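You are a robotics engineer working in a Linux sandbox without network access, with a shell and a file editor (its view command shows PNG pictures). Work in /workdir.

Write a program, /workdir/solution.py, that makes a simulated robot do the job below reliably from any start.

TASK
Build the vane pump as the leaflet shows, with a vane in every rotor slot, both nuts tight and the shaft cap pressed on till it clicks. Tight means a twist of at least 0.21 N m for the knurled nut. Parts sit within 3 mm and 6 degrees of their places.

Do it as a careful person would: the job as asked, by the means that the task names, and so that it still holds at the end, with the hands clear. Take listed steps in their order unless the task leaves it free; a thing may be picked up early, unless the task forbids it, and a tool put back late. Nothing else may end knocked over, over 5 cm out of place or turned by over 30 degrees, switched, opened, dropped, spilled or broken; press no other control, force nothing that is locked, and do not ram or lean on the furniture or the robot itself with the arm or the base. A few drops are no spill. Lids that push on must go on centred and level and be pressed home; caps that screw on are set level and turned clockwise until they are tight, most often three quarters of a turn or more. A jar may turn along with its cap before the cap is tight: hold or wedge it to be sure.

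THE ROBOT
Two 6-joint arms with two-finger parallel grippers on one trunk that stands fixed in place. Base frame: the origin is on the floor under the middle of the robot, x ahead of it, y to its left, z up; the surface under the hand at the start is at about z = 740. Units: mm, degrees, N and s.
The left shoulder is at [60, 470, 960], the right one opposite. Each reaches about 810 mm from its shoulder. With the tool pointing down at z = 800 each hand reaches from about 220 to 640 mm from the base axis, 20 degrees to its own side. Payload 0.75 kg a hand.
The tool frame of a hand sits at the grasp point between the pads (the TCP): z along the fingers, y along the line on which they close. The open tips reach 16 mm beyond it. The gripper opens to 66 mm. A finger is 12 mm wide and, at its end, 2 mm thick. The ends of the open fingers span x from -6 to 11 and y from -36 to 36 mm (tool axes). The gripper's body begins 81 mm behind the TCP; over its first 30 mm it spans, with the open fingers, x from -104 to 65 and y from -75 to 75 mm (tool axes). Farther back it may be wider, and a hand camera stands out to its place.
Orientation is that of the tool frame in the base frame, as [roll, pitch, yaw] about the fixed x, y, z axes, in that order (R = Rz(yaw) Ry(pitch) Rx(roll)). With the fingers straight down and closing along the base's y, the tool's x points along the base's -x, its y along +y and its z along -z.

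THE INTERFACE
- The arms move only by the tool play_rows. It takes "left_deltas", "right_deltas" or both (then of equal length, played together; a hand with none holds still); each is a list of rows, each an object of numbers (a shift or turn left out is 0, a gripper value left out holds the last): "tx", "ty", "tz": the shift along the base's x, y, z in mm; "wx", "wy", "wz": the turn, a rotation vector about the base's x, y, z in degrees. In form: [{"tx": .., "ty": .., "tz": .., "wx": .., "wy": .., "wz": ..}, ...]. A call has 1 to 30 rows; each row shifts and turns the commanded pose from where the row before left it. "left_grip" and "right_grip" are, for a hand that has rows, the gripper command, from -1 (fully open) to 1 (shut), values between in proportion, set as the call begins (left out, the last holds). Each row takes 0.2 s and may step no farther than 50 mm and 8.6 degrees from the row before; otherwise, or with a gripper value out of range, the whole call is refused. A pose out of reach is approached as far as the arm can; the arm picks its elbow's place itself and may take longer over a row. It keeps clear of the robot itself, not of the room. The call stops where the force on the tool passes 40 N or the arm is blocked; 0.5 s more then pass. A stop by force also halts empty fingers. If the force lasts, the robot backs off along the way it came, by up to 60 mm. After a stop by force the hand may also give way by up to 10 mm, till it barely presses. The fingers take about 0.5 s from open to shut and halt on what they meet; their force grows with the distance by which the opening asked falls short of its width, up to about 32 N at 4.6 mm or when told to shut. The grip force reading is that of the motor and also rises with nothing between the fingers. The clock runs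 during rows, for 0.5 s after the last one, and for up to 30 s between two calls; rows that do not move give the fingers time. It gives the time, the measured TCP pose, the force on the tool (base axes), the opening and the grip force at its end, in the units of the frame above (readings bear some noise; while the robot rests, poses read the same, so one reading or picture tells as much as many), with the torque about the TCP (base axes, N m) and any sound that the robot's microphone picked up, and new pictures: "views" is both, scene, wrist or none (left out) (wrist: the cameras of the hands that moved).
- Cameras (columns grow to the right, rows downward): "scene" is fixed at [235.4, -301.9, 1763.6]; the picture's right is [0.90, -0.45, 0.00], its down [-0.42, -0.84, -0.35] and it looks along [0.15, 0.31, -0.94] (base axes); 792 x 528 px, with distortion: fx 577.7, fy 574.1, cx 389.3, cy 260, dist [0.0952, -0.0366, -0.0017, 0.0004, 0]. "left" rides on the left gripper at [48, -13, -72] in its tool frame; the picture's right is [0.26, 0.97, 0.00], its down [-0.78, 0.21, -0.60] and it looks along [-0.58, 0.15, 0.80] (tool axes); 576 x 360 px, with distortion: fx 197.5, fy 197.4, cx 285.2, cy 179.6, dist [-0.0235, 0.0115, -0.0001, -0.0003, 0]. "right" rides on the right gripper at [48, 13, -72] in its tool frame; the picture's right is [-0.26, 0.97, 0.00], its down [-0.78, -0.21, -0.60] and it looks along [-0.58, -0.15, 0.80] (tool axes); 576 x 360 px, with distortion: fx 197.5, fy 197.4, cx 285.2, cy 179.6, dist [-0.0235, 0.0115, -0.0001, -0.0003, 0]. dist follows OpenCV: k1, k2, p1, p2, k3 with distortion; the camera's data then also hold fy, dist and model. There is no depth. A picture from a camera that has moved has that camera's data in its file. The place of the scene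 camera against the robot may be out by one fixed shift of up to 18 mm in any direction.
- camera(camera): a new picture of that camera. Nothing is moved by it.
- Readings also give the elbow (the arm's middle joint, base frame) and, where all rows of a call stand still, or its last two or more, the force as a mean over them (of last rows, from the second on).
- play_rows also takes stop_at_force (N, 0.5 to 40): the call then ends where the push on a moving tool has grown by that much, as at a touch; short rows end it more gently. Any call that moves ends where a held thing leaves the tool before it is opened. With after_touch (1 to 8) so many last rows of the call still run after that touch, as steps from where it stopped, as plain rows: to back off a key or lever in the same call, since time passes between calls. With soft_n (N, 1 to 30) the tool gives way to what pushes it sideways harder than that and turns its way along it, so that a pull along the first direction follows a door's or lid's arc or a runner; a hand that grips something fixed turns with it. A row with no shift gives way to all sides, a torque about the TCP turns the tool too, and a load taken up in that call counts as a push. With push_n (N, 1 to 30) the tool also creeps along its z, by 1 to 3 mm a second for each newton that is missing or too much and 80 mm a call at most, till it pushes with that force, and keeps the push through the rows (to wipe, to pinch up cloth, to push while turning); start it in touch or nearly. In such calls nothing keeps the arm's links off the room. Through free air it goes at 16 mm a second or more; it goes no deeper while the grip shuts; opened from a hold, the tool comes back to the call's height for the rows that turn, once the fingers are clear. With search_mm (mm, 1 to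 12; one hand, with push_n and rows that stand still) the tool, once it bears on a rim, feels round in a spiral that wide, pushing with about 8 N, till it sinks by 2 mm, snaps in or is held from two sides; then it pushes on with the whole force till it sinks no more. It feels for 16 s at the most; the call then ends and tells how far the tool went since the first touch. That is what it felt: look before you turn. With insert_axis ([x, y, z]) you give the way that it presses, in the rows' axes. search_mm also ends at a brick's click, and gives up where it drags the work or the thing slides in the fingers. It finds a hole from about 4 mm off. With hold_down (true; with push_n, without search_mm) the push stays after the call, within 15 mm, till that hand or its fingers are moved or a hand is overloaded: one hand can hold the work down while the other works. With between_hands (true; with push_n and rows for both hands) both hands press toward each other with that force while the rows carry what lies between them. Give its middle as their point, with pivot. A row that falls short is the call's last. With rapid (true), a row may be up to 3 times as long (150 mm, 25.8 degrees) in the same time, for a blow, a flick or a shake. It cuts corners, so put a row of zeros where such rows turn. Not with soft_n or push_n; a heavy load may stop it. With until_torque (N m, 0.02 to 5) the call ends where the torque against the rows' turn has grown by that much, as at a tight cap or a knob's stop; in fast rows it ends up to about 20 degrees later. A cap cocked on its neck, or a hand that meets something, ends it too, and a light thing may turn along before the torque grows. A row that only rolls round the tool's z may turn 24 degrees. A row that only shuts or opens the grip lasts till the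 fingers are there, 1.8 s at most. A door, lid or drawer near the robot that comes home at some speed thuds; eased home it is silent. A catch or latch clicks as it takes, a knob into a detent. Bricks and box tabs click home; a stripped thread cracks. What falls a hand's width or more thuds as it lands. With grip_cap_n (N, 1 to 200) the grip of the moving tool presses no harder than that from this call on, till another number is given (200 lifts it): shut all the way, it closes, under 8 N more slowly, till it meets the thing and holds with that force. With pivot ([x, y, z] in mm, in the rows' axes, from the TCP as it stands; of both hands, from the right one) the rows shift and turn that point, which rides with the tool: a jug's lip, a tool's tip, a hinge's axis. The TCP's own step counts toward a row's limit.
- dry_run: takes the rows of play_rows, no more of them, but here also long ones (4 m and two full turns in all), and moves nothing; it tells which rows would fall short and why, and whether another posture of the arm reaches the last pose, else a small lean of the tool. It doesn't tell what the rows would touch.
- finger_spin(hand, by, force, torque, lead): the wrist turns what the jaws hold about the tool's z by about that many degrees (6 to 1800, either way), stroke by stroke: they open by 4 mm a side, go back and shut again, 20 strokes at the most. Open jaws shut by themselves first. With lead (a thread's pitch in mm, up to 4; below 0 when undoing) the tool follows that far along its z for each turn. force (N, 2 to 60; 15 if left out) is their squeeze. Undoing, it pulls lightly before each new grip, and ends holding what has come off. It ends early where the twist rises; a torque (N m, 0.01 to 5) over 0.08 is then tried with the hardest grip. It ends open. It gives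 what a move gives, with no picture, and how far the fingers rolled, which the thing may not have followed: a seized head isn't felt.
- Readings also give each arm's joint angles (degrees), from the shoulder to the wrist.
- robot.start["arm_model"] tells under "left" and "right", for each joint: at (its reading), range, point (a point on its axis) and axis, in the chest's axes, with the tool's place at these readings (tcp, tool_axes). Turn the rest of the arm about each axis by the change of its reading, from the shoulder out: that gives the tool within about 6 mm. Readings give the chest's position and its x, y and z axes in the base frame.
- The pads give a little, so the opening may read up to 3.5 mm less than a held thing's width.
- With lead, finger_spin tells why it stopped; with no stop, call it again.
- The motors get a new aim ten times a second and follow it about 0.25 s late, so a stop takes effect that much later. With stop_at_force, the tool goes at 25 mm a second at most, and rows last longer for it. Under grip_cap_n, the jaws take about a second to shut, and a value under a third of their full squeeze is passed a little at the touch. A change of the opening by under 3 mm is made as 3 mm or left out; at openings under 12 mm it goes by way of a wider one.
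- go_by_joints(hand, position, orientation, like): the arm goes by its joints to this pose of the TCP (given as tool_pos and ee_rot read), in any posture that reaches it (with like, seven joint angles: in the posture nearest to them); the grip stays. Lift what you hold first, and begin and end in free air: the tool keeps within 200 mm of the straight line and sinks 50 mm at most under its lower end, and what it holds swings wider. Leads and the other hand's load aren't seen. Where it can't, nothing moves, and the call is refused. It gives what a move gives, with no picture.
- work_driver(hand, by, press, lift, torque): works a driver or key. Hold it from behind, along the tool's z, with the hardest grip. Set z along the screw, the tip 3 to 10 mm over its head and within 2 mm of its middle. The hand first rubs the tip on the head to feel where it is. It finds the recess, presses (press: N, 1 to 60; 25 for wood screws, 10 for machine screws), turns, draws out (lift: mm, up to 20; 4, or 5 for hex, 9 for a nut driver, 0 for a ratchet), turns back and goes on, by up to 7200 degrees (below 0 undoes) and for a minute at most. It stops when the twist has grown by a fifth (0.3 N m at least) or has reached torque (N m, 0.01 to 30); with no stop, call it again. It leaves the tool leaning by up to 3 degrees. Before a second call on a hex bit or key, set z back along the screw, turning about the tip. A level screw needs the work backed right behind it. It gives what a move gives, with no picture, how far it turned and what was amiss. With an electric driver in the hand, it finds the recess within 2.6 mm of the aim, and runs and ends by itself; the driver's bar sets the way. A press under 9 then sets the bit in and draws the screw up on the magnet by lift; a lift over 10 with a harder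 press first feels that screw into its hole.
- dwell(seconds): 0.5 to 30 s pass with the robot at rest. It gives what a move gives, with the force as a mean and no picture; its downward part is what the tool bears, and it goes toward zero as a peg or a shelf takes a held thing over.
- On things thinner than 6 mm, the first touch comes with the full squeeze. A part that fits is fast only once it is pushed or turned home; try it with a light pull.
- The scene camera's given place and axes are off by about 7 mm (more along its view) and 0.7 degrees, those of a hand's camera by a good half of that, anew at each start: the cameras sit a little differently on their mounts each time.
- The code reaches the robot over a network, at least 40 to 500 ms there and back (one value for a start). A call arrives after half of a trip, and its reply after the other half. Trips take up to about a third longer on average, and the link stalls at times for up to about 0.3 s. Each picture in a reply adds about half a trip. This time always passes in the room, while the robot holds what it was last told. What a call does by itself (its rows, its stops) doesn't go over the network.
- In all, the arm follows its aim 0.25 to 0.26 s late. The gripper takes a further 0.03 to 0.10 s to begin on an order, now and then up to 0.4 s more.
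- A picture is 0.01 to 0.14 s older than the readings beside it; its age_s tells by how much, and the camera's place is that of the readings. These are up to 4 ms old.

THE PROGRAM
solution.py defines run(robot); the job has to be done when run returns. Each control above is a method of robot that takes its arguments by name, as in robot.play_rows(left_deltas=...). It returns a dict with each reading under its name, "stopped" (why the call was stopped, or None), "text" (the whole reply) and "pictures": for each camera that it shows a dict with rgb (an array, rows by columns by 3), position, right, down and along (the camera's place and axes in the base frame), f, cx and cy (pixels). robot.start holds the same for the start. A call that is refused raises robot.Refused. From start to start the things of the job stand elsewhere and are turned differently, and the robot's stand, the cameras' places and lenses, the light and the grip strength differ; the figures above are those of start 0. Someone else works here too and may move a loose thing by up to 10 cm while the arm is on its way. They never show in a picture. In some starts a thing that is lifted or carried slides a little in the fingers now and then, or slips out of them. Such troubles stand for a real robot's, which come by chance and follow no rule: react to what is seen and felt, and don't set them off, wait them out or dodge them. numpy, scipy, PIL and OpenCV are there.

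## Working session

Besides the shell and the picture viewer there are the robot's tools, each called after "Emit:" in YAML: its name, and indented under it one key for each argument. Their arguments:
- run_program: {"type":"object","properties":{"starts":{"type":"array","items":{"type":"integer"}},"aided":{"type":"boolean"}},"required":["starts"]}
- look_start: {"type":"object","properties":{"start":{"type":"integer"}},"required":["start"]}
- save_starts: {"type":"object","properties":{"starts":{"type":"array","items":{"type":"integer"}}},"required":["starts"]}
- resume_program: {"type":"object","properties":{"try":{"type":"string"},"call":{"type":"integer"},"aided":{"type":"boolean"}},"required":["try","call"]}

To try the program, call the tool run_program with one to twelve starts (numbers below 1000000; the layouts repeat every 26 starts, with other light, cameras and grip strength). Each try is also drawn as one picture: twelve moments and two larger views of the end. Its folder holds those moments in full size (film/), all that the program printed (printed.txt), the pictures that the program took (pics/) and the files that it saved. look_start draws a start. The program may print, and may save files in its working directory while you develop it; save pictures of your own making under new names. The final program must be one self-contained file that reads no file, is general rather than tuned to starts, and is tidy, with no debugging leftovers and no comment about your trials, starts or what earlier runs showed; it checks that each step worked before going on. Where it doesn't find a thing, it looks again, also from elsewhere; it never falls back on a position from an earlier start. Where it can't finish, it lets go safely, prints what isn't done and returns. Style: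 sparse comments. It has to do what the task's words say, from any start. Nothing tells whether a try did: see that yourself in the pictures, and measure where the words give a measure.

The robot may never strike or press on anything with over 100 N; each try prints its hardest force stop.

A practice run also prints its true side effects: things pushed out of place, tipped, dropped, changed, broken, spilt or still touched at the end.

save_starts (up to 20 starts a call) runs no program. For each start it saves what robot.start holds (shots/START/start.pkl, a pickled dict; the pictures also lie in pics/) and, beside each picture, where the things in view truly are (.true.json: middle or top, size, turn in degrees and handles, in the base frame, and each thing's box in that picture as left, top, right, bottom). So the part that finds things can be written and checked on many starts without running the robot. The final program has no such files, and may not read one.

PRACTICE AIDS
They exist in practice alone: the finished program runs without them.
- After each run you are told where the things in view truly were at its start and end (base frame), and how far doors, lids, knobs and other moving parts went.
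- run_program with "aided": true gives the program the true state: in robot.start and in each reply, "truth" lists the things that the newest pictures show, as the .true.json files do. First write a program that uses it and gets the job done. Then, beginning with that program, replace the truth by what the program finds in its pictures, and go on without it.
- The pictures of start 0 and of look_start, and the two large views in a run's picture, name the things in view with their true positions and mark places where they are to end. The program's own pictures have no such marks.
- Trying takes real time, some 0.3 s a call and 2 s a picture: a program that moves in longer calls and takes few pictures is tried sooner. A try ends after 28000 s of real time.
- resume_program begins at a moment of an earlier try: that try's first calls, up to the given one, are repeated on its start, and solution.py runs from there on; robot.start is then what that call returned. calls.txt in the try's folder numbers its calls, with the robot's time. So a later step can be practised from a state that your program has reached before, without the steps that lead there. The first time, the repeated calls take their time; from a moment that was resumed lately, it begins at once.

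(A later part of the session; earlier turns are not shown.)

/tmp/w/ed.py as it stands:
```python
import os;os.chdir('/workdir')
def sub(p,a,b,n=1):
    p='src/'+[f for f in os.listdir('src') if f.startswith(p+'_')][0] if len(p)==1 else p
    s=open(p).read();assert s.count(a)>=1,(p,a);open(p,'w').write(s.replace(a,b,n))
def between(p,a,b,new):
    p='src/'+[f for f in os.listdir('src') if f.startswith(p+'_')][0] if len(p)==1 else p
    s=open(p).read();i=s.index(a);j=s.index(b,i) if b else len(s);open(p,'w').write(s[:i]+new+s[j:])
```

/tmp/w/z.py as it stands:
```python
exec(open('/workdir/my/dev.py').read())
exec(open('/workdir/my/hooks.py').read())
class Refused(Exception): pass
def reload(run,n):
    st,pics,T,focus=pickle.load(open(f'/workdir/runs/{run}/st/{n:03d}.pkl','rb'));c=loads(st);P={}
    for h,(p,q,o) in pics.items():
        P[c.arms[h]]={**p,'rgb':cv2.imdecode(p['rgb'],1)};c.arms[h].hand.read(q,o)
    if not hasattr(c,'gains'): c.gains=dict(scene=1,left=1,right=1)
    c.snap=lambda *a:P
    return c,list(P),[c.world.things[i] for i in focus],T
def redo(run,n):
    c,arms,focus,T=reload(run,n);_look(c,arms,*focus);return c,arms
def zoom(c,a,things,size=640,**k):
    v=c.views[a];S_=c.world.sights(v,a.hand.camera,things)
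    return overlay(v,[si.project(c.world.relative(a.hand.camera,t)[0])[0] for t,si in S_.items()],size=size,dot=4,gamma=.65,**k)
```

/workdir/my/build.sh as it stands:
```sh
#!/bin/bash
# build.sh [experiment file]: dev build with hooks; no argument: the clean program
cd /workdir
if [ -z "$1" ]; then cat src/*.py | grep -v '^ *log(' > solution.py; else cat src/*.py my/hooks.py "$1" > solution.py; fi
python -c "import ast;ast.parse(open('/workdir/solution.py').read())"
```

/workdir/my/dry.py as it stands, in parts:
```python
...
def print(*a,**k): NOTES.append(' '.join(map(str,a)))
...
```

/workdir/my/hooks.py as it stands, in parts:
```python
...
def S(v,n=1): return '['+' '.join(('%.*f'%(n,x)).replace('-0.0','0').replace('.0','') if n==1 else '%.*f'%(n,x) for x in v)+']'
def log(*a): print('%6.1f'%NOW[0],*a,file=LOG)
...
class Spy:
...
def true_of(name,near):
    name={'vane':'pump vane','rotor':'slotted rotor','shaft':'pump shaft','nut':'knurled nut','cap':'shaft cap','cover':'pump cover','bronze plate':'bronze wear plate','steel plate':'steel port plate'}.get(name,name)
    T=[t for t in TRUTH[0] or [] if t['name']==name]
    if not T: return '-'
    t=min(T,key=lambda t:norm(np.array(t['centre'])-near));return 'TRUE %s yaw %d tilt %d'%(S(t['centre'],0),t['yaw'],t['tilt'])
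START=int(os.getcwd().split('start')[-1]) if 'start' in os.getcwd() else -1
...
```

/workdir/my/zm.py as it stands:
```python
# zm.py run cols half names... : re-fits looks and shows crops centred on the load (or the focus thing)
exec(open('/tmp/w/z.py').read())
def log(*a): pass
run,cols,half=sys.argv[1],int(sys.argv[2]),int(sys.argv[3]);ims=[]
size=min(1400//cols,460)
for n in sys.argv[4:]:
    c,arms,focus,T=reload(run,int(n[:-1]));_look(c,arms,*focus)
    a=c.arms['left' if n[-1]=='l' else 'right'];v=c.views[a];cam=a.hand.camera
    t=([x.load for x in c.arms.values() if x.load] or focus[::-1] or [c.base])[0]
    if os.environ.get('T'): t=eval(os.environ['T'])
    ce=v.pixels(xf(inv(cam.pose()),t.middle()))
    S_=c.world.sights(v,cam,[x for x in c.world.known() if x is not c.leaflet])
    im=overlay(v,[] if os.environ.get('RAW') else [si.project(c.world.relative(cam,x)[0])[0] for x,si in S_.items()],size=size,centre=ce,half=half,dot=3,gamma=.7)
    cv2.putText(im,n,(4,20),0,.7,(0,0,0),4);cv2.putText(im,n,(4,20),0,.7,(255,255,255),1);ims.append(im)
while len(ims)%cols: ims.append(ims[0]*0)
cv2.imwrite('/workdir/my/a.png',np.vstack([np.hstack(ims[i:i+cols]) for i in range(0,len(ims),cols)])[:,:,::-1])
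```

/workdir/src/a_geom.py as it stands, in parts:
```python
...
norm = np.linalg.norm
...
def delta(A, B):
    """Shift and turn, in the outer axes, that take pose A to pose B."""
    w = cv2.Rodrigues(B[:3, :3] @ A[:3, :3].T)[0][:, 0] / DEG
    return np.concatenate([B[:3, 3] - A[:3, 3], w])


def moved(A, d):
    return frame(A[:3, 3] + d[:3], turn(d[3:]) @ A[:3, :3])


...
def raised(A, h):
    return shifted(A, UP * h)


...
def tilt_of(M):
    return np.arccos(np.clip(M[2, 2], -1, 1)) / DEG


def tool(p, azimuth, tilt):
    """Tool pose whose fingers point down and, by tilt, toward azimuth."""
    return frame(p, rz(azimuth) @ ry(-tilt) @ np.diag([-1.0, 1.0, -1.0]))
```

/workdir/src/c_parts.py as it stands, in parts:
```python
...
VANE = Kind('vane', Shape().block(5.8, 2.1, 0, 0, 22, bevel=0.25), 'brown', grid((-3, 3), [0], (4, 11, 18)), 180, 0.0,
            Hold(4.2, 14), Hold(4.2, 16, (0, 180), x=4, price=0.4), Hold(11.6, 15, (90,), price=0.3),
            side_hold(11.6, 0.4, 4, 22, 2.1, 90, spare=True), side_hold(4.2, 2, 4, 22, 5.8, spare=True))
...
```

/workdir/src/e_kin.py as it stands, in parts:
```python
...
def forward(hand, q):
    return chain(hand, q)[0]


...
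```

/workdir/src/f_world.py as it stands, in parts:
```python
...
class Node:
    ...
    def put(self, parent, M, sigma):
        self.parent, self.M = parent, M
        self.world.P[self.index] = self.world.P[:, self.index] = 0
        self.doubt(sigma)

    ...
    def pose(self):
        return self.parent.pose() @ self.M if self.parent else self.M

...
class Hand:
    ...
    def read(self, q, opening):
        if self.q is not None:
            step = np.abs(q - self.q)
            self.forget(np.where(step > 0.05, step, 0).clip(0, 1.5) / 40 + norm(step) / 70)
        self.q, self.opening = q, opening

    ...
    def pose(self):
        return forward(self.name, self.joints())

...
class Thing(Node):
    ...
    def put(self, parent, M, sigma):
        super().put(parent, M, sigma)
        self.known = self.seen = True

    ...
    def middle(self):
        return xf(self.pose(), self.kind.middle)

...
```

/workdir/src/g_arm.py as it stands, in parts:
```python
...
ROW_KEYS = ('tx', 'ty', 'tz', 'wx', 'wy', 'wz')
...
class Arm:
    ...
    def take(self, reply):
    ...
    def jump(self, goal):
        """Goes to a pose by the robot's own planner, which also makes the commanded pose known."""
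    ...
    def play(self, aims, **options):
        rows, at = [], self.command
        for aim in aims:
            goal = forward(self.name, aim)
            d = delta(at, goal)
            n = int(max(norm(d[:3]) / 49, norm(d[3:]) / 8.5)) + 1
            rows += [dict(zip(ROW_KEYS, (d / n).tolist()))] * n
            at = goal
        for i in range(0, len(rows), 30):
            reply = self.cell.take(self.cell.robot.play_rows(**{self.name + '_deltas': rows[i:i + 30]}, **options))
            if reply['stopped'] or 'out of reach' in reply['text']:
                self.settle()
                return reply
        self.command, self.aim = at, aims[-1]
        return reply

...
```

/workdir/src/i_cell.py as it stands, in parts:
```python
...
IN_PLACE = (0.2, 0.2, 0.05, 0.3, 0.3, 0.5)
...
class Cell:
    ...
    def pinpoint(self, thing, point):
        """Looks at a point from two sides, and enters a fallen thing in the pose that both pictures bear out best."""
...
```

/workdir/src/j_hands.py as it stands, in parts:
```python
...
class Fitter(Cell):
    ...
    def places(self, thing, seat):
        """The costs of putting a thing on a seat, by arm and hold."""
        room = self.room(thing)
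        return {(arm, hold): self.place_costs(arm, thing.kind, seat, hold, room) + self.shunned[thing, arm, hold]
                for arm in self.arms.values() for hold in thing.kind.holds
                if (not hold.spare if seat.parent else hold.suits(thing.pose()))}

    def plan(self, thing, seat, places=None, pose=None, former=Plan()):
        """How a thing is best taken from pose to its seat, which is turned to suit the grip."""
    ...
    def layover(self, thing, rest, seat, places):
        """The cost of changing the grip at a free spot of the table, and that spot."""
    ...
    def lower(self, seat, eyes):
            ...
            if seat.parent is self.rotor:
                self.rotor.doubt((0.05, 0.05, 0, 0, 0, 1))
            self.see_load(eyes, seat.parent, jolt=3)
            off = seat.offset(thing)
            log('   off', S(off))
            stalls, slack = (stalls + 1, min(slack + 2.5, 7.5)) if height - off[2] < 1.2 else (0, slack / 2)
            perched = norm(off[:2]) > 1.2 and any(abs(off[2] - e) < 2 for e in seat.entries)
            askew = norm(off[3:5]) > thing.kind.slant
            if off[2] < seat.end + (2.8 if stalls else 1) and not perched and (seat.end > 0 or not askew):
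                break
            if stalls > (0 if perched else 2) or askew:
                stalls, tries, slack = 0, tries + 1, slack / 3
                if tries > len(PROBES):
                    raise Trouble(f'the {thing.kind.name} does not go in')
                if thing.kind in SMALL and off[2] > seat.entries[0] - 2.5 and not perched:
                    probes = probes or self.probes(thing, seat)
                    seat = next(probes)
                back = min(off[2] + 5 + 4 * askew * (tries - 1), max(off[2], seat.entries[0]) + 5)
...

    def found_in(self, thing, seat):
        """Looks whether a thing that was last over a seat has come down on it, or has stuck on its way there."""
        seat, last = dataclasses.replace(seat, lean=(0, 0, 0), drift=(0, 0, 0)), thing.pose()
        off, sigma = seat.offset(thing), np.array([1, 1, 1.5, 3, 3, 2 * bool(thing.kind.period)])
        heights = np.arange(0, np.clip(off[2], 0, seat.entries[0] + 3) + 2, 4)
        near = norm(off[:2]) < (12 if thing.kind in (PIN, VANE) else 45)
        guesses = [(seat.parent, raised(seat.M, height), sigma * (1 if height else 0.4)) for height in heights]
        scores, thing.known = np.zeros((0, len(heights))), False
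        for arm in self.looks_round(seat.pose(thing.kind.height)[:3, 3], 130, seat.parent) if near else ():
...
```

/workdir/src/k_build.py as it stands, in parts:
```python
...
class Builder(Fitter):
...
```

```bash
cd /workdir && cat src/a_geom.py | grep -n -A6 "def moved\|def delta" ; cat > my/x13.py <<'E'

def run(robot):
    c=Builder(Spy(robot));arm=c.arms['right'];R=c.robot
    start=tool((430,-120,960),-20,10)
    arm.jump(start)
    def at():
        P=[]
        for rows in ([{'ty':-10.,'tx':-10.,'wz':-3.}]+[{}]*2,[{'ty':10.,'tx':10.,'wz':3.}]+[{}]*2):
            c.take(R.play_rows(right_deltas=rows))
        return S(arm.reading[:3,3],2)+' '+S(delta(start,arm.reading)[3:],2)
    tests=[('ty',[0.06]*28,8),('ty',[2.04,2.04,2.04,-6.12]*7,12),('wz',[1.004,1.004,1.004,1.004,1.004,1.004,-6.024]*4,20),('wz',[1.04,1.04,1.04,-3.12]*7,8),('ty',[2.1,2.1,2.1,-6.3]*7,12),('ty',[12.04,12.04,12.04,-36.12]*7,12)]
    key,rows,n=tests[START%6]
    log('before',key,rows[:4],at())
    for _ in range(n): c.take(R.play_rows(right_deltas=[{key:v} for v in rows]))
    log('after',key,'asked',sum(rows)*n,'r1 %.2f r2 %.2f'%(np.round(rows,1).sum()*n,np.round(rows,2).sum()*n),at())
E
my/build.sh my/x13.py
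```

```text
61:def delta(A, B):
62-    """Shift and turn, in the outer axes, that take pose A to pose B."""
63-    w = cv2.Rodrigues(B[:3, :3] @ A[:3, :3].T)[0][:, 0] / DEG
64-    return np.concatenate([B[:3, 3] - A[:3, 3], w])
65-
66-
67:def moved(A, d):
68-    return frame(A[:3, 3] + d[:3], turn(d[3:]) @ A[:3, :3])
69-
70-
71-def nudge(d):
72-    return frame(d[:3], turn(d[3:]))
73-
```

Emit:
run_program:
  starts: [222,223,224,225,226,227]
  aided: true

```text
start 222: the program ran to its end; ended at 57 s after 13 calls; force stops 0; side effects: none; picture: runs/048_start222/film.png
truly, at the start (base frame, mm): bronze wear plate middle [514.0, 236.0, 762.0], turned -86.0 degrees; cam ring middle [492.0, 431.0, 761.0], turned 63.0 degrees; steel port plate middle [618.0, 244.0, 762.0], turned -86.0 degrees; pump cover middle [648.0, 441.0, 760.0], turned -100.0 degrees; dowel pin middle [629.0, -180.0, 778.0], turned -87.0 degrees; dowel pin middle [631.0, -220.0, 778.0], turned -87.0 degrees; pump shaft middle [634.0, -270.0, 791.0], turned -87.0 degrees; slotted rotor middle [632.0, -340.0, 777.0], turned -87.0 degrees; pump vane middle [547.0, -185.0, 770.0], turned 3.0 degrees; pump vane middle [549.0, -221.0, 770.0], turned 3.0 degrees; pump vane middle [551.0, -256.0, 770.0], turned 3.0 degrees; pump vane middle [553.0, -292.0, 770.0], turned 3.0 degrees; pump vane middle [555.0, -328.0, 770.0], turned 3.0 degrees; pump vane middle [557.0, -364.0, 770.0], turned 3.0 degrees; knurled nut middle [417.0, 53.0, 751.0], turned 59.0 degrees; knurled nut middle [469.0, -274.0, 751.0], turned -148.0 degrees
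truly, at the end (base frame, mm): bronze wear plate middle [514.0, 236.0, 762.0], turned -86.0 degrees; cam ring middle [492.0, 431.0, 761.0], turned 63.0 degrees; steel port plate middle [618.0, 244.0, 762.0], turned -86.0 degrees; pump cover middle [648.0, 441.0, 760.0], turned -100.0 degrees; dowel pin middle [629.0, -180.0, 778.0], turned -87.0 degrees; dowel pin middle [631.0, -220.0, 778.0], turned -87.0 degrees; pump shaft middle [634.0, -270.0, 791.0], turned -87.0 degrees; slotted rotor middle [632.0, -340.0, 777.0], turned -87.0 degrees; pump vane middle [547.0, -185.0, 770.0], turned 3.0 degrees; pump vane middle [549.0, -221.0, 770.0], turned 3.0 degrees; pump vane middle [551.0, -256.0, 770.0], turned 3.0 degrees; pump vane middle [553.0, -292.0, 770.0], turned 3.0 degrees; pump vane middle [555.0, -328.0, 770.0], turned 3.0 degrees; pump vane middle [557.0, -364.0, 770.0], turned 3.0 degrees; knurled nut middle [417.0, 53.0, 751.0], turned 59.0 degrees; knurled nut middle [469.0, -274.0, 751.0], turned -148.0 degrees

start 223: the program ran to its end; ended at 81 s after 17 calls; force stops 0; side effects: none; picture: runs/048_start223/film.png
truly, at the start (base frame, mm): bronze wear plate middle [466.0, 176.0, 762.0], turned -80.0 degrees; cam ring middle [395.0, 53.0, 758.0], turned 107.0 degrees; steel port plate middle [569.0, 194.0, 762.0], turned -80.0 degrees; dowel pin middle [485.0, -149.0, 778.0], turned -100.0 degrees; dowel pin middle [478.0, -188.0, 778.0], turned -100.0 degrees; pump shaft middle [469.0, -237.0, 791.0], turned -100.0 degrees; slotted rotor middle [451.0, -305.0, 777.0], turned -100.0 degrees; pump vane middle [405.0, -134.0, 770.0], turned -10.0 degrees; pump vane middle [398.0, -170.0, 770.0], turned -10.0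 degrees; pump vane middle [392.0, -205.0, 770.0], turned -10.0 degrees; pump vane middle [385.0, -240.0, 770.0], turned -10.0 degrees; pump vane middle [379.0, -276.0, 770.0], turned -10.0 degrees; pump vane middle [373.0, -311.0, 770.0], turned -10.0 degrees; knurled nut middle [602.0, -116.0, 751.0], turned 136.0 degrees; knurled nut middle [508.0, -405.0, 751.0], turned 170.0 degrees; shaft cap middle [662.0, -71.0, 748.0], turned 95.0 degrees
truly, at the end (base frame, mm): bronze wear plate middle [466.0, 176.0, 762.0], turned -80.0 degrees; cam ring middle [395.0, 53.0, 758.0], turned 107.0 degrees; steel port plate middle [569.0, 194.0, 762.0], turned -80.0 degrees; pump cover middle [551.0, 382.0, 760.0], turned -150.0 degrees; dowel pin middle [485.0, -149.0, 778.0], turned -100.0 degrees; dowel pin middle [478.0, -188.0, 778.0], turned -100.0 degrees; pump shaft middle [469.0, -237.0, 791.0], turned -100.0 degrees; slotted rotor middle [451.0, -305.0, 777.0], turned -100.0 degrees; pump vane middle [405.0, -134.0, 770.0], turned -10.0 degrees; pump vane middle [398.0, -170.0, 770.0], turned -10.0 degrees; pump vane middle [392.0, -205.0, 770.0], turned -10.0 degrees; pump vane middle [385.0, -240.0, 770.0], turned -10.0 degrees; pump vane middle [379.0, -276.0, 770.0], turned -10.0 degrees; pump vane middle [373.0, -311.0, 770.0], turned -10.0 degrees; knurled nut middle [602.0, -116.0, 751.0], turned 136.0 degrees; knurled nut middle [508.0, -405.0, 751.0], turned 170.0 degrees

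start 224: the program ran to its end; ended at 133 s after 25 calls; force stops 0; side effects: none; picture: runs/048_start224/film.png
truly, at the start (base frame, mm): bronze wear plate middle [420.0, 255.0, 762.0], turned -75.0 degrees; cam ring middle [312.0, 280.0, 756.0], turned 171.0 degrees; steel port plate middle [521.0, 283.0, 762.0], turned -75.0 degrees; pump cover middle [533.0, 433.0, 763.0], turned -157.0 degrees; dowel pin middle [475.0, -62.0, 778.0], turned -86.0 degrees; dowel pin middle [478.0, -102.0, 778.0], turned -86.0 degrees; pump shaft middle [481.0, -151.0, 791.0], turned -86.0 degrees; slotted rotor middle [481.0, -222.0, 777.0], turned -86.0 degrees; pump vane middle [393.0, -68.0, 770.0], turned 4.0 degrees; pump vane middle [396.0, -104.0, 770.0], turned 4.0 degrees; pump vane middle [398.0, -140.0, 770.0], turned 4.0 degrees; pump vane middle [401.0, -175.0, 770.0], turned 4.0 degrees; pump vane middle [404.0, -211.0, 770.0], turned 4.0 degrees; pump vane middle [406.0, -247.0, 770.0], turned 4.0 degrees; knurled nut middle [557.0, -247.0, 751.0], turned 166.0 degrees; knurled nut middle [619.0, -300.0, 751.0], turned 12.0 degrees
truly, at the end (base frame, mm): bronze wear plate middle [420.0, 255.0, 762.0], turned -75.0 degrees; cam ring middle [312.0, 280.0, 756.0], turned 171.0 degrees; steel port plate middle [521.0, 283.0, 762.0], turned -75.0 degrees; pump cover middle [533.0, 433.0, 763.0], turned -157.0 degrees; dowel pin middle [475.0, -62.0, 778.0], turned -86.0 degrees; dowel pin middle [478.0, -102.0, 778.0], turned -86.0 degrees; pump shaft middle [481.0, -151.0, 791.0], turned -86.0 degrees; slotted rotor middle [481.0, -222.0, 777.0], turned -86.0 degrees; pump vane middle [393.0, -68.0, 770.0], turned 4.0 degrees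; pump vane middle [396.0, -104.0, 770.0], turned 4.0 degrees; pump vane middle [398.0, -140.0, 770.0], turned 4.0 degrees; pump vane middle [401.0, -175.0, 770.0], turned 4.0 degrees; pump vane middle [404.0, -211.0, 770.0], turned 4.0 degrees; pump vane middle [406.0, -247.0, 770.0], turned 4.0 degrees; knurled nut middle [557.0, -247.0, 751.0], turned 166.0 degrees; knurled nut middle [619.0, -300.0, 751.0], turned 12.0 degrees

start 225: the program ran to its end; ended at 57 s after 13 calls; force stops 0; side effects: none; picture: runs/048_start225/film.png
truly, at the start (base frame, mm): bronze wear plate middle [415.0, 189.0, 762.0], turned -84.0 degrees; cam ring middle [430.0, 48.0, 757.0], turned -46.0 degrees; steel port plate middle [519.0, 201.0, 762.0], turned -84.0 degrees; pump cover middle [504.0, 377.0, 763.0], turned -31.0 degrees; dowel pin middle [678.0, -151.0, 778.0], turned -116.0 degrees; dowel pin middle [661.0, -187.0, 778.0], turned -116.0 degrees; pump shaft middle [639.0, -232.0, 791.0], turned -116.0 degrees; slotted rotor middle [603.0, -292.0, 777.0], turned -116.0 degrees; pump vane middle [605.0, -115.0, 770.0], turned -26.0 degrees; pump vane middle [589.0, -148.0, 770.0], turned -26.0 degrees; pump vane middle [573.0, -180.0, 770.0], turned -26.0 degrees; pump vane middle [557.0, -212.0, 770.0], turned -26.0 degrees; pump vane middle [542.0, -245.0, 770.0], turned -26.0 degrees; pump vane middle [526.0, -277.0, 770.0], turned -26.0 degrees; knurled nut middle [368.0, -180.0, 751.0], turned 18.0 degrees; knurled nut middle [312.0, -314.0, 751.0], turned 110.0 degrees
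truly, at the end (base frame, mm): bronze wear plate middle [415.0, 189.0, 762.0], turned -84.0 degrees; cam ring middle [430.0, 48.0, 757.0], turned -46.0 degrees; steel port plate middle [519.0, 201.0, 762.0], turned -84.0 degrees; pump cover middle [504.0, 377.0, 763.0], turned -31.0 degrees; dowel pin middle [678.0, -151.0, 778.0], turned -116.0 degrees; dowel pin middle [661.0, -187.0, 778.0], turned -116.0 degrees; pump shaft middle [639.0, -232.0, 791.0], turned -116.0 degrees; slotted rotor middle [603.0, -292.0, 777.0], turned -116.0 degrees; pump vane middle [605.0, -115.0, 770.0], turned -26.0 degrees; pump vane middle [589.0, -148.0, 770.0], turned -26.0 degrees; pump vane middle [573.0, -180.0, 770.0], turned -26.0 degrees; pump vane middle [557.0, -212.0, 770.0], turned -26.0 degrees; pump vane middle [542.0, -245.0, 770.0], turned -26.0 degrees; pump vane middle [526.0, -277.0, 770.0], turned -26.0 degrees; knurled nut middle [368.0, -180.0, 751.0], turned 18.0 degrees; knurled nut middle [312.0, -314.0, 751.0], turned 110.0 degrees

start 226: the program ran to its end; ended at 84 s after 17 calls; force stops 0; side effects: none; picture: runs/048_start226/film.png
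truly, at the start (base frame, mm): bronze wear plate middle [325.0, 133.0, 762.0], turned -99.0 degrees; cam ring middle [310.0, 348.0, 757.0], turned -120.0 degrees; steel port plate middle [427.0, 116.0, 762.0], turned -99.0 degrees; pump cover middle [447.0, 289.0, 764.0], turned -144.0 degrees; dowel pin middle [534.0, -162.0, 778.0], turned -69.0 degrees; dowel pin middle [548.0, -200.0, 778.0], turned -69.0 degrees; pump shaft middle [566.0, -246.0, 791.0], turned -69.0 degrees; slotted rotor middle [586.0, -314.0, 777.0], turned -69.0 degrees; pump vane middle [457.0, -192.0, 770.0], turned 21.0 degrees; pump vane middle [470.0, -226.0, 770.0], turned 21.0 degrees; pump vane middle [483.0, -259.0, 770.0], turned 21.0 degrees; pump vane middle [496.0, -293.0, 770.0], turned 21.0 degrees; pump vane middle [509.0, -326.0, 770.0], turned 21.0 degrees; pump vane middle [522.0, -360.0, 770.0], turned 21.0 degrees; knurled nut middle [345.0, -49.0, 751.0], turned 97.0 degrees; knurled nut middle [407.0, -457.0, 751.0], turned -166.0 degrees
truly, at the end (base frame, mm): bronze wear plate middle [325.0, 133.0, 762.0], turned -99.0 degrees; cam ring middle [310.0, 348.0, 757.0], turned -120.0 degrees; steel port plate middle [427.0, 116.0, 762.0], turned -99.0 degrees; pump cover middle [447.0, 289.0, 764.0], turned -144.0 degrees; dowel pin middle [534.0, -162.0, 778.0], turned -69.0 degrees; dowel pin middle [548.0, -200.0, 778.0], turned -69.0 degrees; pump shaft middle [566.0, -246.0, 791.0], turned -69.0 degrees; slotted rotor middle [586.0, -314.0, 777.0], turned -69.0 degrees; pump vane middle [457.0, -192.0, 770.0], turned 21.0 degrees; pump vane middle [470.0, -226.0, 770.0], turned 21.0 degrees; pump vane middle [483.0, -259.0, 770.0], turned 21.0 degrees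; pump vane middle [496.0, -293.0, 770.0], turned 21.0 degrees; pump vane middle [509.0, -326.0, 770.0], turned 21.0 degrees; pump vane middle [522.0, -360.0, 770.0], turned 21.0 degrees; knurled nut middle [345.0, -49.0, 751.0], turned 97.0 degrees; knurled nut middle [407.0, -457.0, 751.0], turned -166.0 degrees

start 227: the program ran to its end; ended at 81 s after 17 calls; force stops 0; side effects: none; picture: runs/048_start227/film.png
truly, at the start (base frame, mm): bronze wear plate middle [466.0, 197.0, 762.0], turned -94.0 degrees; cam ring middle [556.0, 36.0, 759.0], turned 165.0 degrees; steel port plate middle [570.0, 190.0, 762.0], turned -94.0 degrees; pump cover middle [631.0, 339.0, 764.0], turned -53.0 degrees; dowel pin middle [603.0, -165.0, 778.0], turned -77.0 degrees; dowel pin middle [612.0, -204.0, 778.0], turned -77.0 degrees; pump shaft middle [623.0, -252.0, 791.0], turned -77.0 degrees; slotted rotor middle [633.0, -322.0, 777.0], turned -77.0 degrees; pump vane middle [523.0, -183.0, 770.0], turned 13.0 degrees; pump vane middle [531.0, -218.0, 770.0], turned 13.0 degrees; pump vane middle [539.0, -253.0, 770.0], turned 13.0 degrees; pump vane middle [547.0, -288.0, 770.0], turned 13.0 degrees; pump vane middle [555.0, -323.0, 770.0], turned 13.0 degrees; pump vane middle [563.0, -358.0, 770.0], turned 13.0 degrees; knurled nut middle [273.0, -17.0, 751.0], turned 19.0 degrees; knurled nut middle [355.0, -340.0, 751.0], turned -79.0 degrees
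truly, at the end (base frame, mm): bronze wear plate middle [466.0, 197.0, 762.0], turned -94.0 degrees; cam ring middle [556.0, 36.0, 759.0], turned 165.0 degrees; steel port plate middle [570.0, 190.0, 762.0], turned -94.0 degrees; pump cover middle [631.0, 339.0, 764.0], turned -53.0 degrees; dowel pin middle [603.0, -165.0, 778.0], turned -77.0 degrees; dowel pin middle [612.0, -204.0, 778.0], turned -77.0 degrees; pump shaft middle [623.0, -252.0, 791.0], turned -77.0 degrees; slotted rotor middle [633.0, -322.0, 777.0], turned -77.0 degrees; pump vane middle [523.0, -183.0, 770.0], turned 13.0 degrees; pump vane middle [531.0, -218.0, 770.0], turned 13.0 degrees; pump vane middle [539.0, -253.0, 770.0], turned 13.0 degrees; pump vane middle [547.0, -288.0, 770.0], turned 13.0 degrees; pump vane middle [555.0, -323.0, 770.0], turned 13.0 degrees; pump vane middle [563.0, -358.0, 770.0], turned 13.0 degrees; knurled nut middle [273.0, -17.0, 751.0], turned 19.0 degrees; knurled nut middle [355.0, -340.0, 751.0], turned -79.0 degrees
```

```bash
cd /workdir; cat runs/048_start22*/log.txt | cut -c1-150
```

```text
   3.9 before ty [0.06, 0.06, 0.06, 0.06] [428.10 -121.90 951.40] [-1.01 0.69 -0.21]
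  56.4 after ty asked 13.44 r1 22.40 r2 13.44 [427.40 -99.00 952.20] [-1.07 0.81 -0.02]
   3.9 before ty [2.04, 2.04, 2.04, -6.12] [428.30 -121.70 951.60] [-0.72 0.90 -0.27]
  81.2 after ty asked 0.0 r1 -8.40 r2 0.00 [426.10 -131.00 953.00] [-0.70 0.68 0.15]
   3.8 before wz [1.004, 1.004, 1.004, 1.004] [427.90 -122.60 952.10] [-0.82 0.62 -0.27]
 132.5 after wz asked 0.0 r1 0.00 r2 -1.60 [427.80 -121.80 952.40] [-0.65 0.78 -1.75]
   3.9 before wz [1.04, 1.04, 1.04, -3.12] [428.20 -121.80 953.20] [-0.66 0.77 -0.05]
  56.7 after wz asked 0.0 r1 -5.60 r2 0.00 [427.40 -122.20 952.70] [-0.60 0.65 -0.24]
   4.3 before ty [2.1, 2.1, 2.1, -6.3] [426.80 -121.50 952.70] [-0.64 0.55 -0.14]
  83.5 after ty asked 3.730349362740526e-14 r1 0.00 r2 0.00 [426.70 -121.90 952.30] [-0.58 0.42 -0.22]
   3.8 before ty [12.04, 12.04, 12.04, -36.12] [428.20 -121.30 951.10] [-0.82 0.62 0.03]
  80.8 after ty asked 0.0 r1 -8.40 r2 0.00 [429.10 -130.20 953.40] [-0.76 0.81 -0.17]
```

```bash
cd /workdir && export OMP_NUM_THREADS=1 && cat > /tmp/w/e1.py <<'E'
exec(open('/tmp/w/ed.py').read())
sub('g','''            goal = forward(self.name, aim)
            d = delta(at, goal)
            n = int(max(norm(d[:3]) / 49, norm(d[3:]) / 8.5)) + 1
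            rows += [dict(zip(ROW_KEYS, (d / n).tolist()))] * n
            at = goal
''','''            d = delta(at, forward(self.name, aim))
            n = int(max(norm(d[:3]) / 49, norm(d[3:]) / 8.5)) + 1
            # The robot reads rows to 0.1 mm and 0.01 degrees; what is rounded off goes into the next row.
            row = np.r_[(d[:3] / n).round(1), (d[3:] / n).round(2)]
            rows += [dict(zip(ROW_KEYS, row.tolist()))] * n
            at = moved(at, row * n)
''')
sub('j','''            if off[2] < seat.end + (2.8 if stalls else 1) and not perched and (seat.end > 0 or not askew):
''','''            grace = 1 if not stalls else 1.5 if seat.end > 15 else 2.8
            if off[2] < seat.end + grace and not perched and (seat.end > 0 or not askew):
''')
E
python /tmp/w/e1.py; cat /tmp/w/pin.py; grep -n "PRINT\|   in \|seated" runs/046_start232/log.txt | tail -22 | cut -c1-170
```

```text
exec(open('/tmp/w/z.py').read())
import sys
log=lambda *a:print(*a)
def test(run,name,looks):
    cs=[redo(run,n) for n in looks];c=cs[0][0];t=getattr(c,name);T=reload(run,looks[0])[3]
    TRUTH[0]=T;nme={'ring':'cam ring','steel':'steel port plate','bronze':'bronze wear plate','cover':'pump cover'}[name]
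    tt=[x for n in looks for x in reload(run,n)[3] or [] if x['name']==nme]
    if not tt: print(run,name,'no truth');return
    point=np.array(tt[0]['centre'],float)+(6,-5,0)
    def lr(*a):
        for k,arms in cs:
            a=c.arms[arms[0].name];h=arms[0].hand
            a.hand.q,a.hand.offset,a.hand.play,a.hand.opening=h.q,h.offset,h.play,h.opening;c.views[a]=k.views[arms[0]];yield a
    c.looks_round=lr;t.known=False;t.fell=True
    for a in c.arms.values(): a.load=None
    t0=time.time();ok=c.pinpoint(t,point)
    print(run,name,looks,ok,S(t.middle(),0),'t%d'%tilt_of(t.pose()),'TRUE',tt[0]['centre'],tt[0]['tilt'],'%.0fs'%(time.time()-t0),flush=True)
for a in sys.argv[1:]:
    r,n,l=a.split(':');test(r,n,[int(x) for x in l.split(',')])
386: 617.6    seated [0 0 0 0 0 0] 0.00 TRUE [497 1 834] yaw 31 tilt 89
394: 622.6 PRINT fitting vane 1: the vane is not on its seat
399: 629.1    in [0.40 0.65 0.55 0.48 0.55 0.56]
403: 633.6    in [0.40 0.56 0.51 0.38 0.36 0.36]
406: 634.7 PRINT FOUND True [497 1 825] t1 TRUE [497 1 834] yaw 31 tilt 89
408: 634.7 PRINT fitting vane 1: no hand can take the vane to its place
411: 639.4    in [0.40 0.59]
415: 644.4    in [0.40 0.58]
418: 645.4 PRINT FOUND True [497 1 825] t1 TRUE [497 1 834] yaw 31 tilt 89
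420: 645.4 PRINT fitting vane 1: no hand can take the vane to its place
423: 650.0    in [0.40 0.49]
427: 655.2    in [0.40 0.57]
430: 656.3 PRINT FOUND True [497 1 825] t0 TRUE [497 1 834] yaw 31 tilt 89
432: 656.3 PRINT fitting vane 1: no hand can take the vane to its place
435: 661.1    in [0.40 0.55]
439: 666.4    in [0.40 0.48]
442: 667.5 PRINT FOUND True [496 1 825] t1 TRUE [497 1 834] yaw 31 tilt 89
444: 667.5 PRINT fitting vane 1: no hand can take the vane to its place
447: 672.3    in [0.40 0.56]
451: 677.6    in [0.40 0.58]
454: 678.8 PRINT FOUND True [497 1 825] t0 TRUE [497 1 834] yaw 31 tilt 89
456: 678.8 PRINT fitting vane 1: no hand can take the vane to its place
```

```bash
cd /workdir && sed -n '/^def fit_shots/,/^def face_up/p;/    def find/,/    def enter/p' src/f_world.py; grep -n "VANE" src/c_parts.py; sed -n '/^class Hold/,/^class Kind/p' src/c_parts.py
```

```text
    def find(self, view, camera, kind, rests, area, lean, likely, count=6):
        """Looks for a thing within area: a list of (score, pose, the level pose it was sought from), the best first.

        rests are the ways it may lie, lean is the spread of its height and tilt, likely tells where it can be."""
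        back, eye = inv(camera.pose()), camera.pose()[:3, 3]
        screens, found = self.solids_but(camera, BOARD), []
        for rest in rests:
            places = [c for c in self.candidates(view, camera, kind, rest, area, count) if likely(c[1])]
            if kind in PLATES:
                places += [(value, pose @ flat(yaw=yaw)) for value, pose in places[:2] for yaw in (45, 90, 135)]
            for value, pose in places:
                ray = (pose[:3, 3] - eye) / (pose[2, 3] - eye[2])
                J = adjoint(frame(-pose[:3, 3])) @ camera.slope()
                unsure = np.diag(J @ self.P @ J.T)
                cov = np.diag([3.5, 3.5, 0, lean[1], lean[1], 6 if kind.period or abs(rest[2, 2]) < 0.7 else 0]) ** 2
                cov[:3, :3] += np.outer(ray, ray) * (lean[0] ** 2 + unsure[2])
                cov[3:5, 3:5] += np.diag(unsure[3:5])
                back_turn = adjoint(frame(R=pose[:3, :3].T))
                cov, M = back_turn @ cov @ back_turn.T, back @ pose
                sight = Sight.of(view, kind.shape, M, screens, 160)
                if len(sight.P) < 6:
                    continue
                prior, M = M, sight.search(M, cov)[0]
                sight = Sight.of(view, kind.shape, M, screens)
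                if len(sight.P) < 6:
                    continue
                M = sight.settle(M, prior, cov, (1.5, 1.2, 1.0))
                share = min(sight.size / max(Sight.of(view, kind.shape, M, (), 100).size, 1) * 1.4, 1)
                score = sight.score(M) * np.sqrt(colour_score(view, kind, M, screens) * share * min(value + 0.45, 1))
                found.append((score, camera.pose() @ M, pose))
        return sorted(found, key=lambda f: -f[0])

    def enter(self, view, camera, thing, found, lean):
def fit_shots(kind, pose, shots):
    """Fits a thing, from about pose, to shots (view, the room's pose in its camera, screens): evidence, score, pose."""
    about = adjoint(frame(kind.middle))
    cov, slack = (about @ np.diag([mm] * 3 + [deg] * 3) ** 2 @ about.T for mm, deg in ((9, 14), (1.3, 1)))
    marks = []
    for view, back, screens in shots * 2:
        sight = Sight.of(view, kind.shape, back @ pose, screens)
        if len(sight.P) < 6:
            return 0.0, 0.0, pose
        M, score = sight.search(back @ pose, cov)
        pose, cov = inv(back) @ M, np.linalg.inv(np.linalg.inv(cov) + 0.5 * sight.terms(M, 1.0)[0]) + slack
        marks.append((score * min(colour_score(view, kind, M, screens) + 0.4, 1), sight.size))
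    scores, sizes = np.array(marks[len(shots):]).T
    return (scores - 0.4) @ sizes, scores.min(), pose


def face_up(kind, pose, shots):
164:VANE = Kind('vane', Shape().block(5.8, 2.1, 0, 0, 22, bevel=0.25), 'brown', grid((-3, 3), [0], (4, 11, 18)), 180, 0.0,
181:SMALL = (PIN, SHAFT, ROTOR, VANE, NUT, CAP)
184:               + [(VANE, flat(x, -43, 19, 90)) for x in range(-90, 91, 36)])
class Hold:
    """A way to take a thing that lies in a rest: across width, at x along it, with the fingertips down to height.

    A spare hold only serves to move the thing to a handier place."""

    def __init__(self, width, height, azimuths=(0,), curved=False, x=0.0, tilts=(-40, 65), roll=0, price=0.0,
                 spare=False, rest=UPRIGHT):
        self.width, self.height, self.azimuths, self.curved = width, height, np.array(azimuths), curved
        self.x, self.tilts, self.roll, self.price, self.spare, self.rest = x, tilts, roll, price, spare, rest
        self.wide = min(width + (12 if x else 18), OPEN)
        self.loose = min(width + (7 if curved or width > 20 else 4.5), OPEN)

    def suits(self, pose):
        return abs(tilt_of(pose) - tilt_of(self.rest)) < 45


class Kind:
```

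```bash
cd /workdir && export OMP_NUM_THREADS=1 && sed -n 394,460p runs/046_start232/log.txt | grep look | awk '{printf "%s ", $3}'; echo; sed -n 164,170p src/c_parts.py; cat > /tmp/w/fi.py <<'E'
exec(open('/tmp/w/z.py').read())
import sys
log=lambda *a:print(*a)
def test(run,looks):
    cs=[redo(run,n) for n in looks];c=cs[0][0];TRUTH[0]=reload(run,looks[0])[3]
    t=[v for v in c.begun][0];seat=c.begun[t]
    def lr(*a):
        for k,arms in cs:
            a=c.arms[arms[0].name];h=arms[0].hand
            a.hand.q,a.hand.offset,a.hand.play,a.hand.opening=h.q,h.offset,h.play,h.opening;c.views[a]=k.views[arms[0]];yield a
    c.looks_round=lr;c.look=lambda *a,**k:None
    t.put(seat.parent,raised(seat.M,18),IN_PLACE)
    print(looks,'found_in',c.found_in(t,seat),S(t.middle(),0),'t%d'%tilt_of(t.pose()),t.known)
    t.known=False;t.fell=True
    ok=c.pinpoint(t,seat.pose(22)[:3,3]);print('  pin',ok,S(t.middle(),0),'t%d'%tilt_of(t.pose()),true_of('vane',t.middle()))
    if ok:
        p=c.plan(t,seat);print('  plan',p.cost)
        sp=c.layover(t,VANE.rests[1],seat,c.places(t,seat));print('  layover',sp[0])
for a in sys.argv[2:]: test(sys.argv[1],[int(x) for x in a.split(',')])
E
L=$(sed -n 394,460p runs/046_start232/log.txt | grep look | awk '{printf "%s ", $3}'); set -- $L; python /tmp/w/fi.py 046_start232 $1,$2 $4,$5 $7,$8
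```

```text
136 137 138 139 140 141 142 143 144 145 146 147 148 149 150 
VANE = Kind('vane', Shape().block(5.8, 2.1, 0, 0, 22, bevel=0.25), 'brown', grid((-3, 3), [0], (4, 11, 18)), 180, 0.0,
            Hold(4.2, 14), Hold(4.2, 16, (0, 180), x=4, price=0.4), Hold(11.6, 15, (90,), price=0.3),
            side_hold(11.6, 0.4, 4, 22, 2.1, 90, spare=True), side_hold(4.2, 2, 4, 22, 5.8, spare=True))
BRONZE = Kind('bronze plate', plate(8, 0.3, (7.5, 7.5), True), 'bronze', plate_spots(8), 180, 3.4, *plate_holds(1, 8))
RING = Kind('cam ring', plate(22, 0.3, (25.7, 22.6)), 'iron', grid((-42, -30, 30, 42), (-21, 0, 21), [22]), 180, 5.2,
            *plate_holds(8, 22), Hold(24, 12, (90, -90), x=36, tilts=(-25, 35), price=1.5, spare=True))
STEEL = Kind('steel plate', plate(8, 0.3, (6.5, 6.5), True), 'grey', plate_spots(8), 180, 3.1, *plate_holds(1, 8))
   in [0.40 0.65 0.55 0.48 0.55]
   flush left [1 1 1 1 1 1 1 1 1 1 1] [1 1 1 1 0 1 0 1 0 0 0]
   in [0.40 0.56 0.51 0.42 0.27]
   flush left [1 1 1 1 1 1 1 1 1 1 1] [1 1 1 1 0 1 0 1 1 0 0]
[136, 137] found_in True [497 0 825] t0 True
   fits 15/0.65/t6/8 15/0.65/t6/8 11/0.80/t39/-11 11/0.80/t39/-11 -1/0.35/t38/-11
  pin False [497 0 825] t0 TRUE [497 1 834] yaw 31 tilt 89
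   in [0.40 0.59 0.57 0.45 0.27]
   flush left [1 1 1 1 1 1 1 1 1 1 1] [1 1 1 1 0 1 0 1 1 0 0]
   in [0.40 0.59 0.45 0.45 0.43]
   flush left [1 1 1 1 1 1 1 1 1 1 1] [1 1 1 1 0 1 0 1 0 1 0]
[139, 140] found_in True [497 1 825] t0 True
   fits 9/0.72/t37/-11 9/0.72/t37/-11 1/0.42/t8/3 1/0.42/t8/3 -2/0.33/t93/-5
  pin False [497 1 825] t0 TRUE [497 1 834] yaw 31 tilt 89
   in [0.40 0.48 0.48 0.39 0.38 0.50]
   flush left [1 1 1 1 1 1 1 1 1 1 1] [1 1 1 1 0 1 0 1 0 1 0]
   in [0.40 0.57 0.55 0.42 0.24 0.24]
   flush left [1 1 1 1 1 1 1 1 1 1 1] [1 1 1 1 0 1 0 1 1 0 0]
[142, 143] found_in True [497 1 825] t0 True
   fits 10/0.75/t99/-5 10/0.75/t99/-5 6/0.65/t93/-4 6/0.65/t93/-4 -2/0.32/t5/-0
  pin True [502 -5 832] t80 TRUE [497 1 834] yaw 31 tilt 89
  plan inf
  layover inf
```

```bash
cd /workdir && export OMP_NUM_THREADS=1 && rm -f my/a.png && T='c.vanes[0]' python my/zm.py 046_start232 3 60 136l 137l 139l 140l 142l 143l
```

```text
(no output)
```

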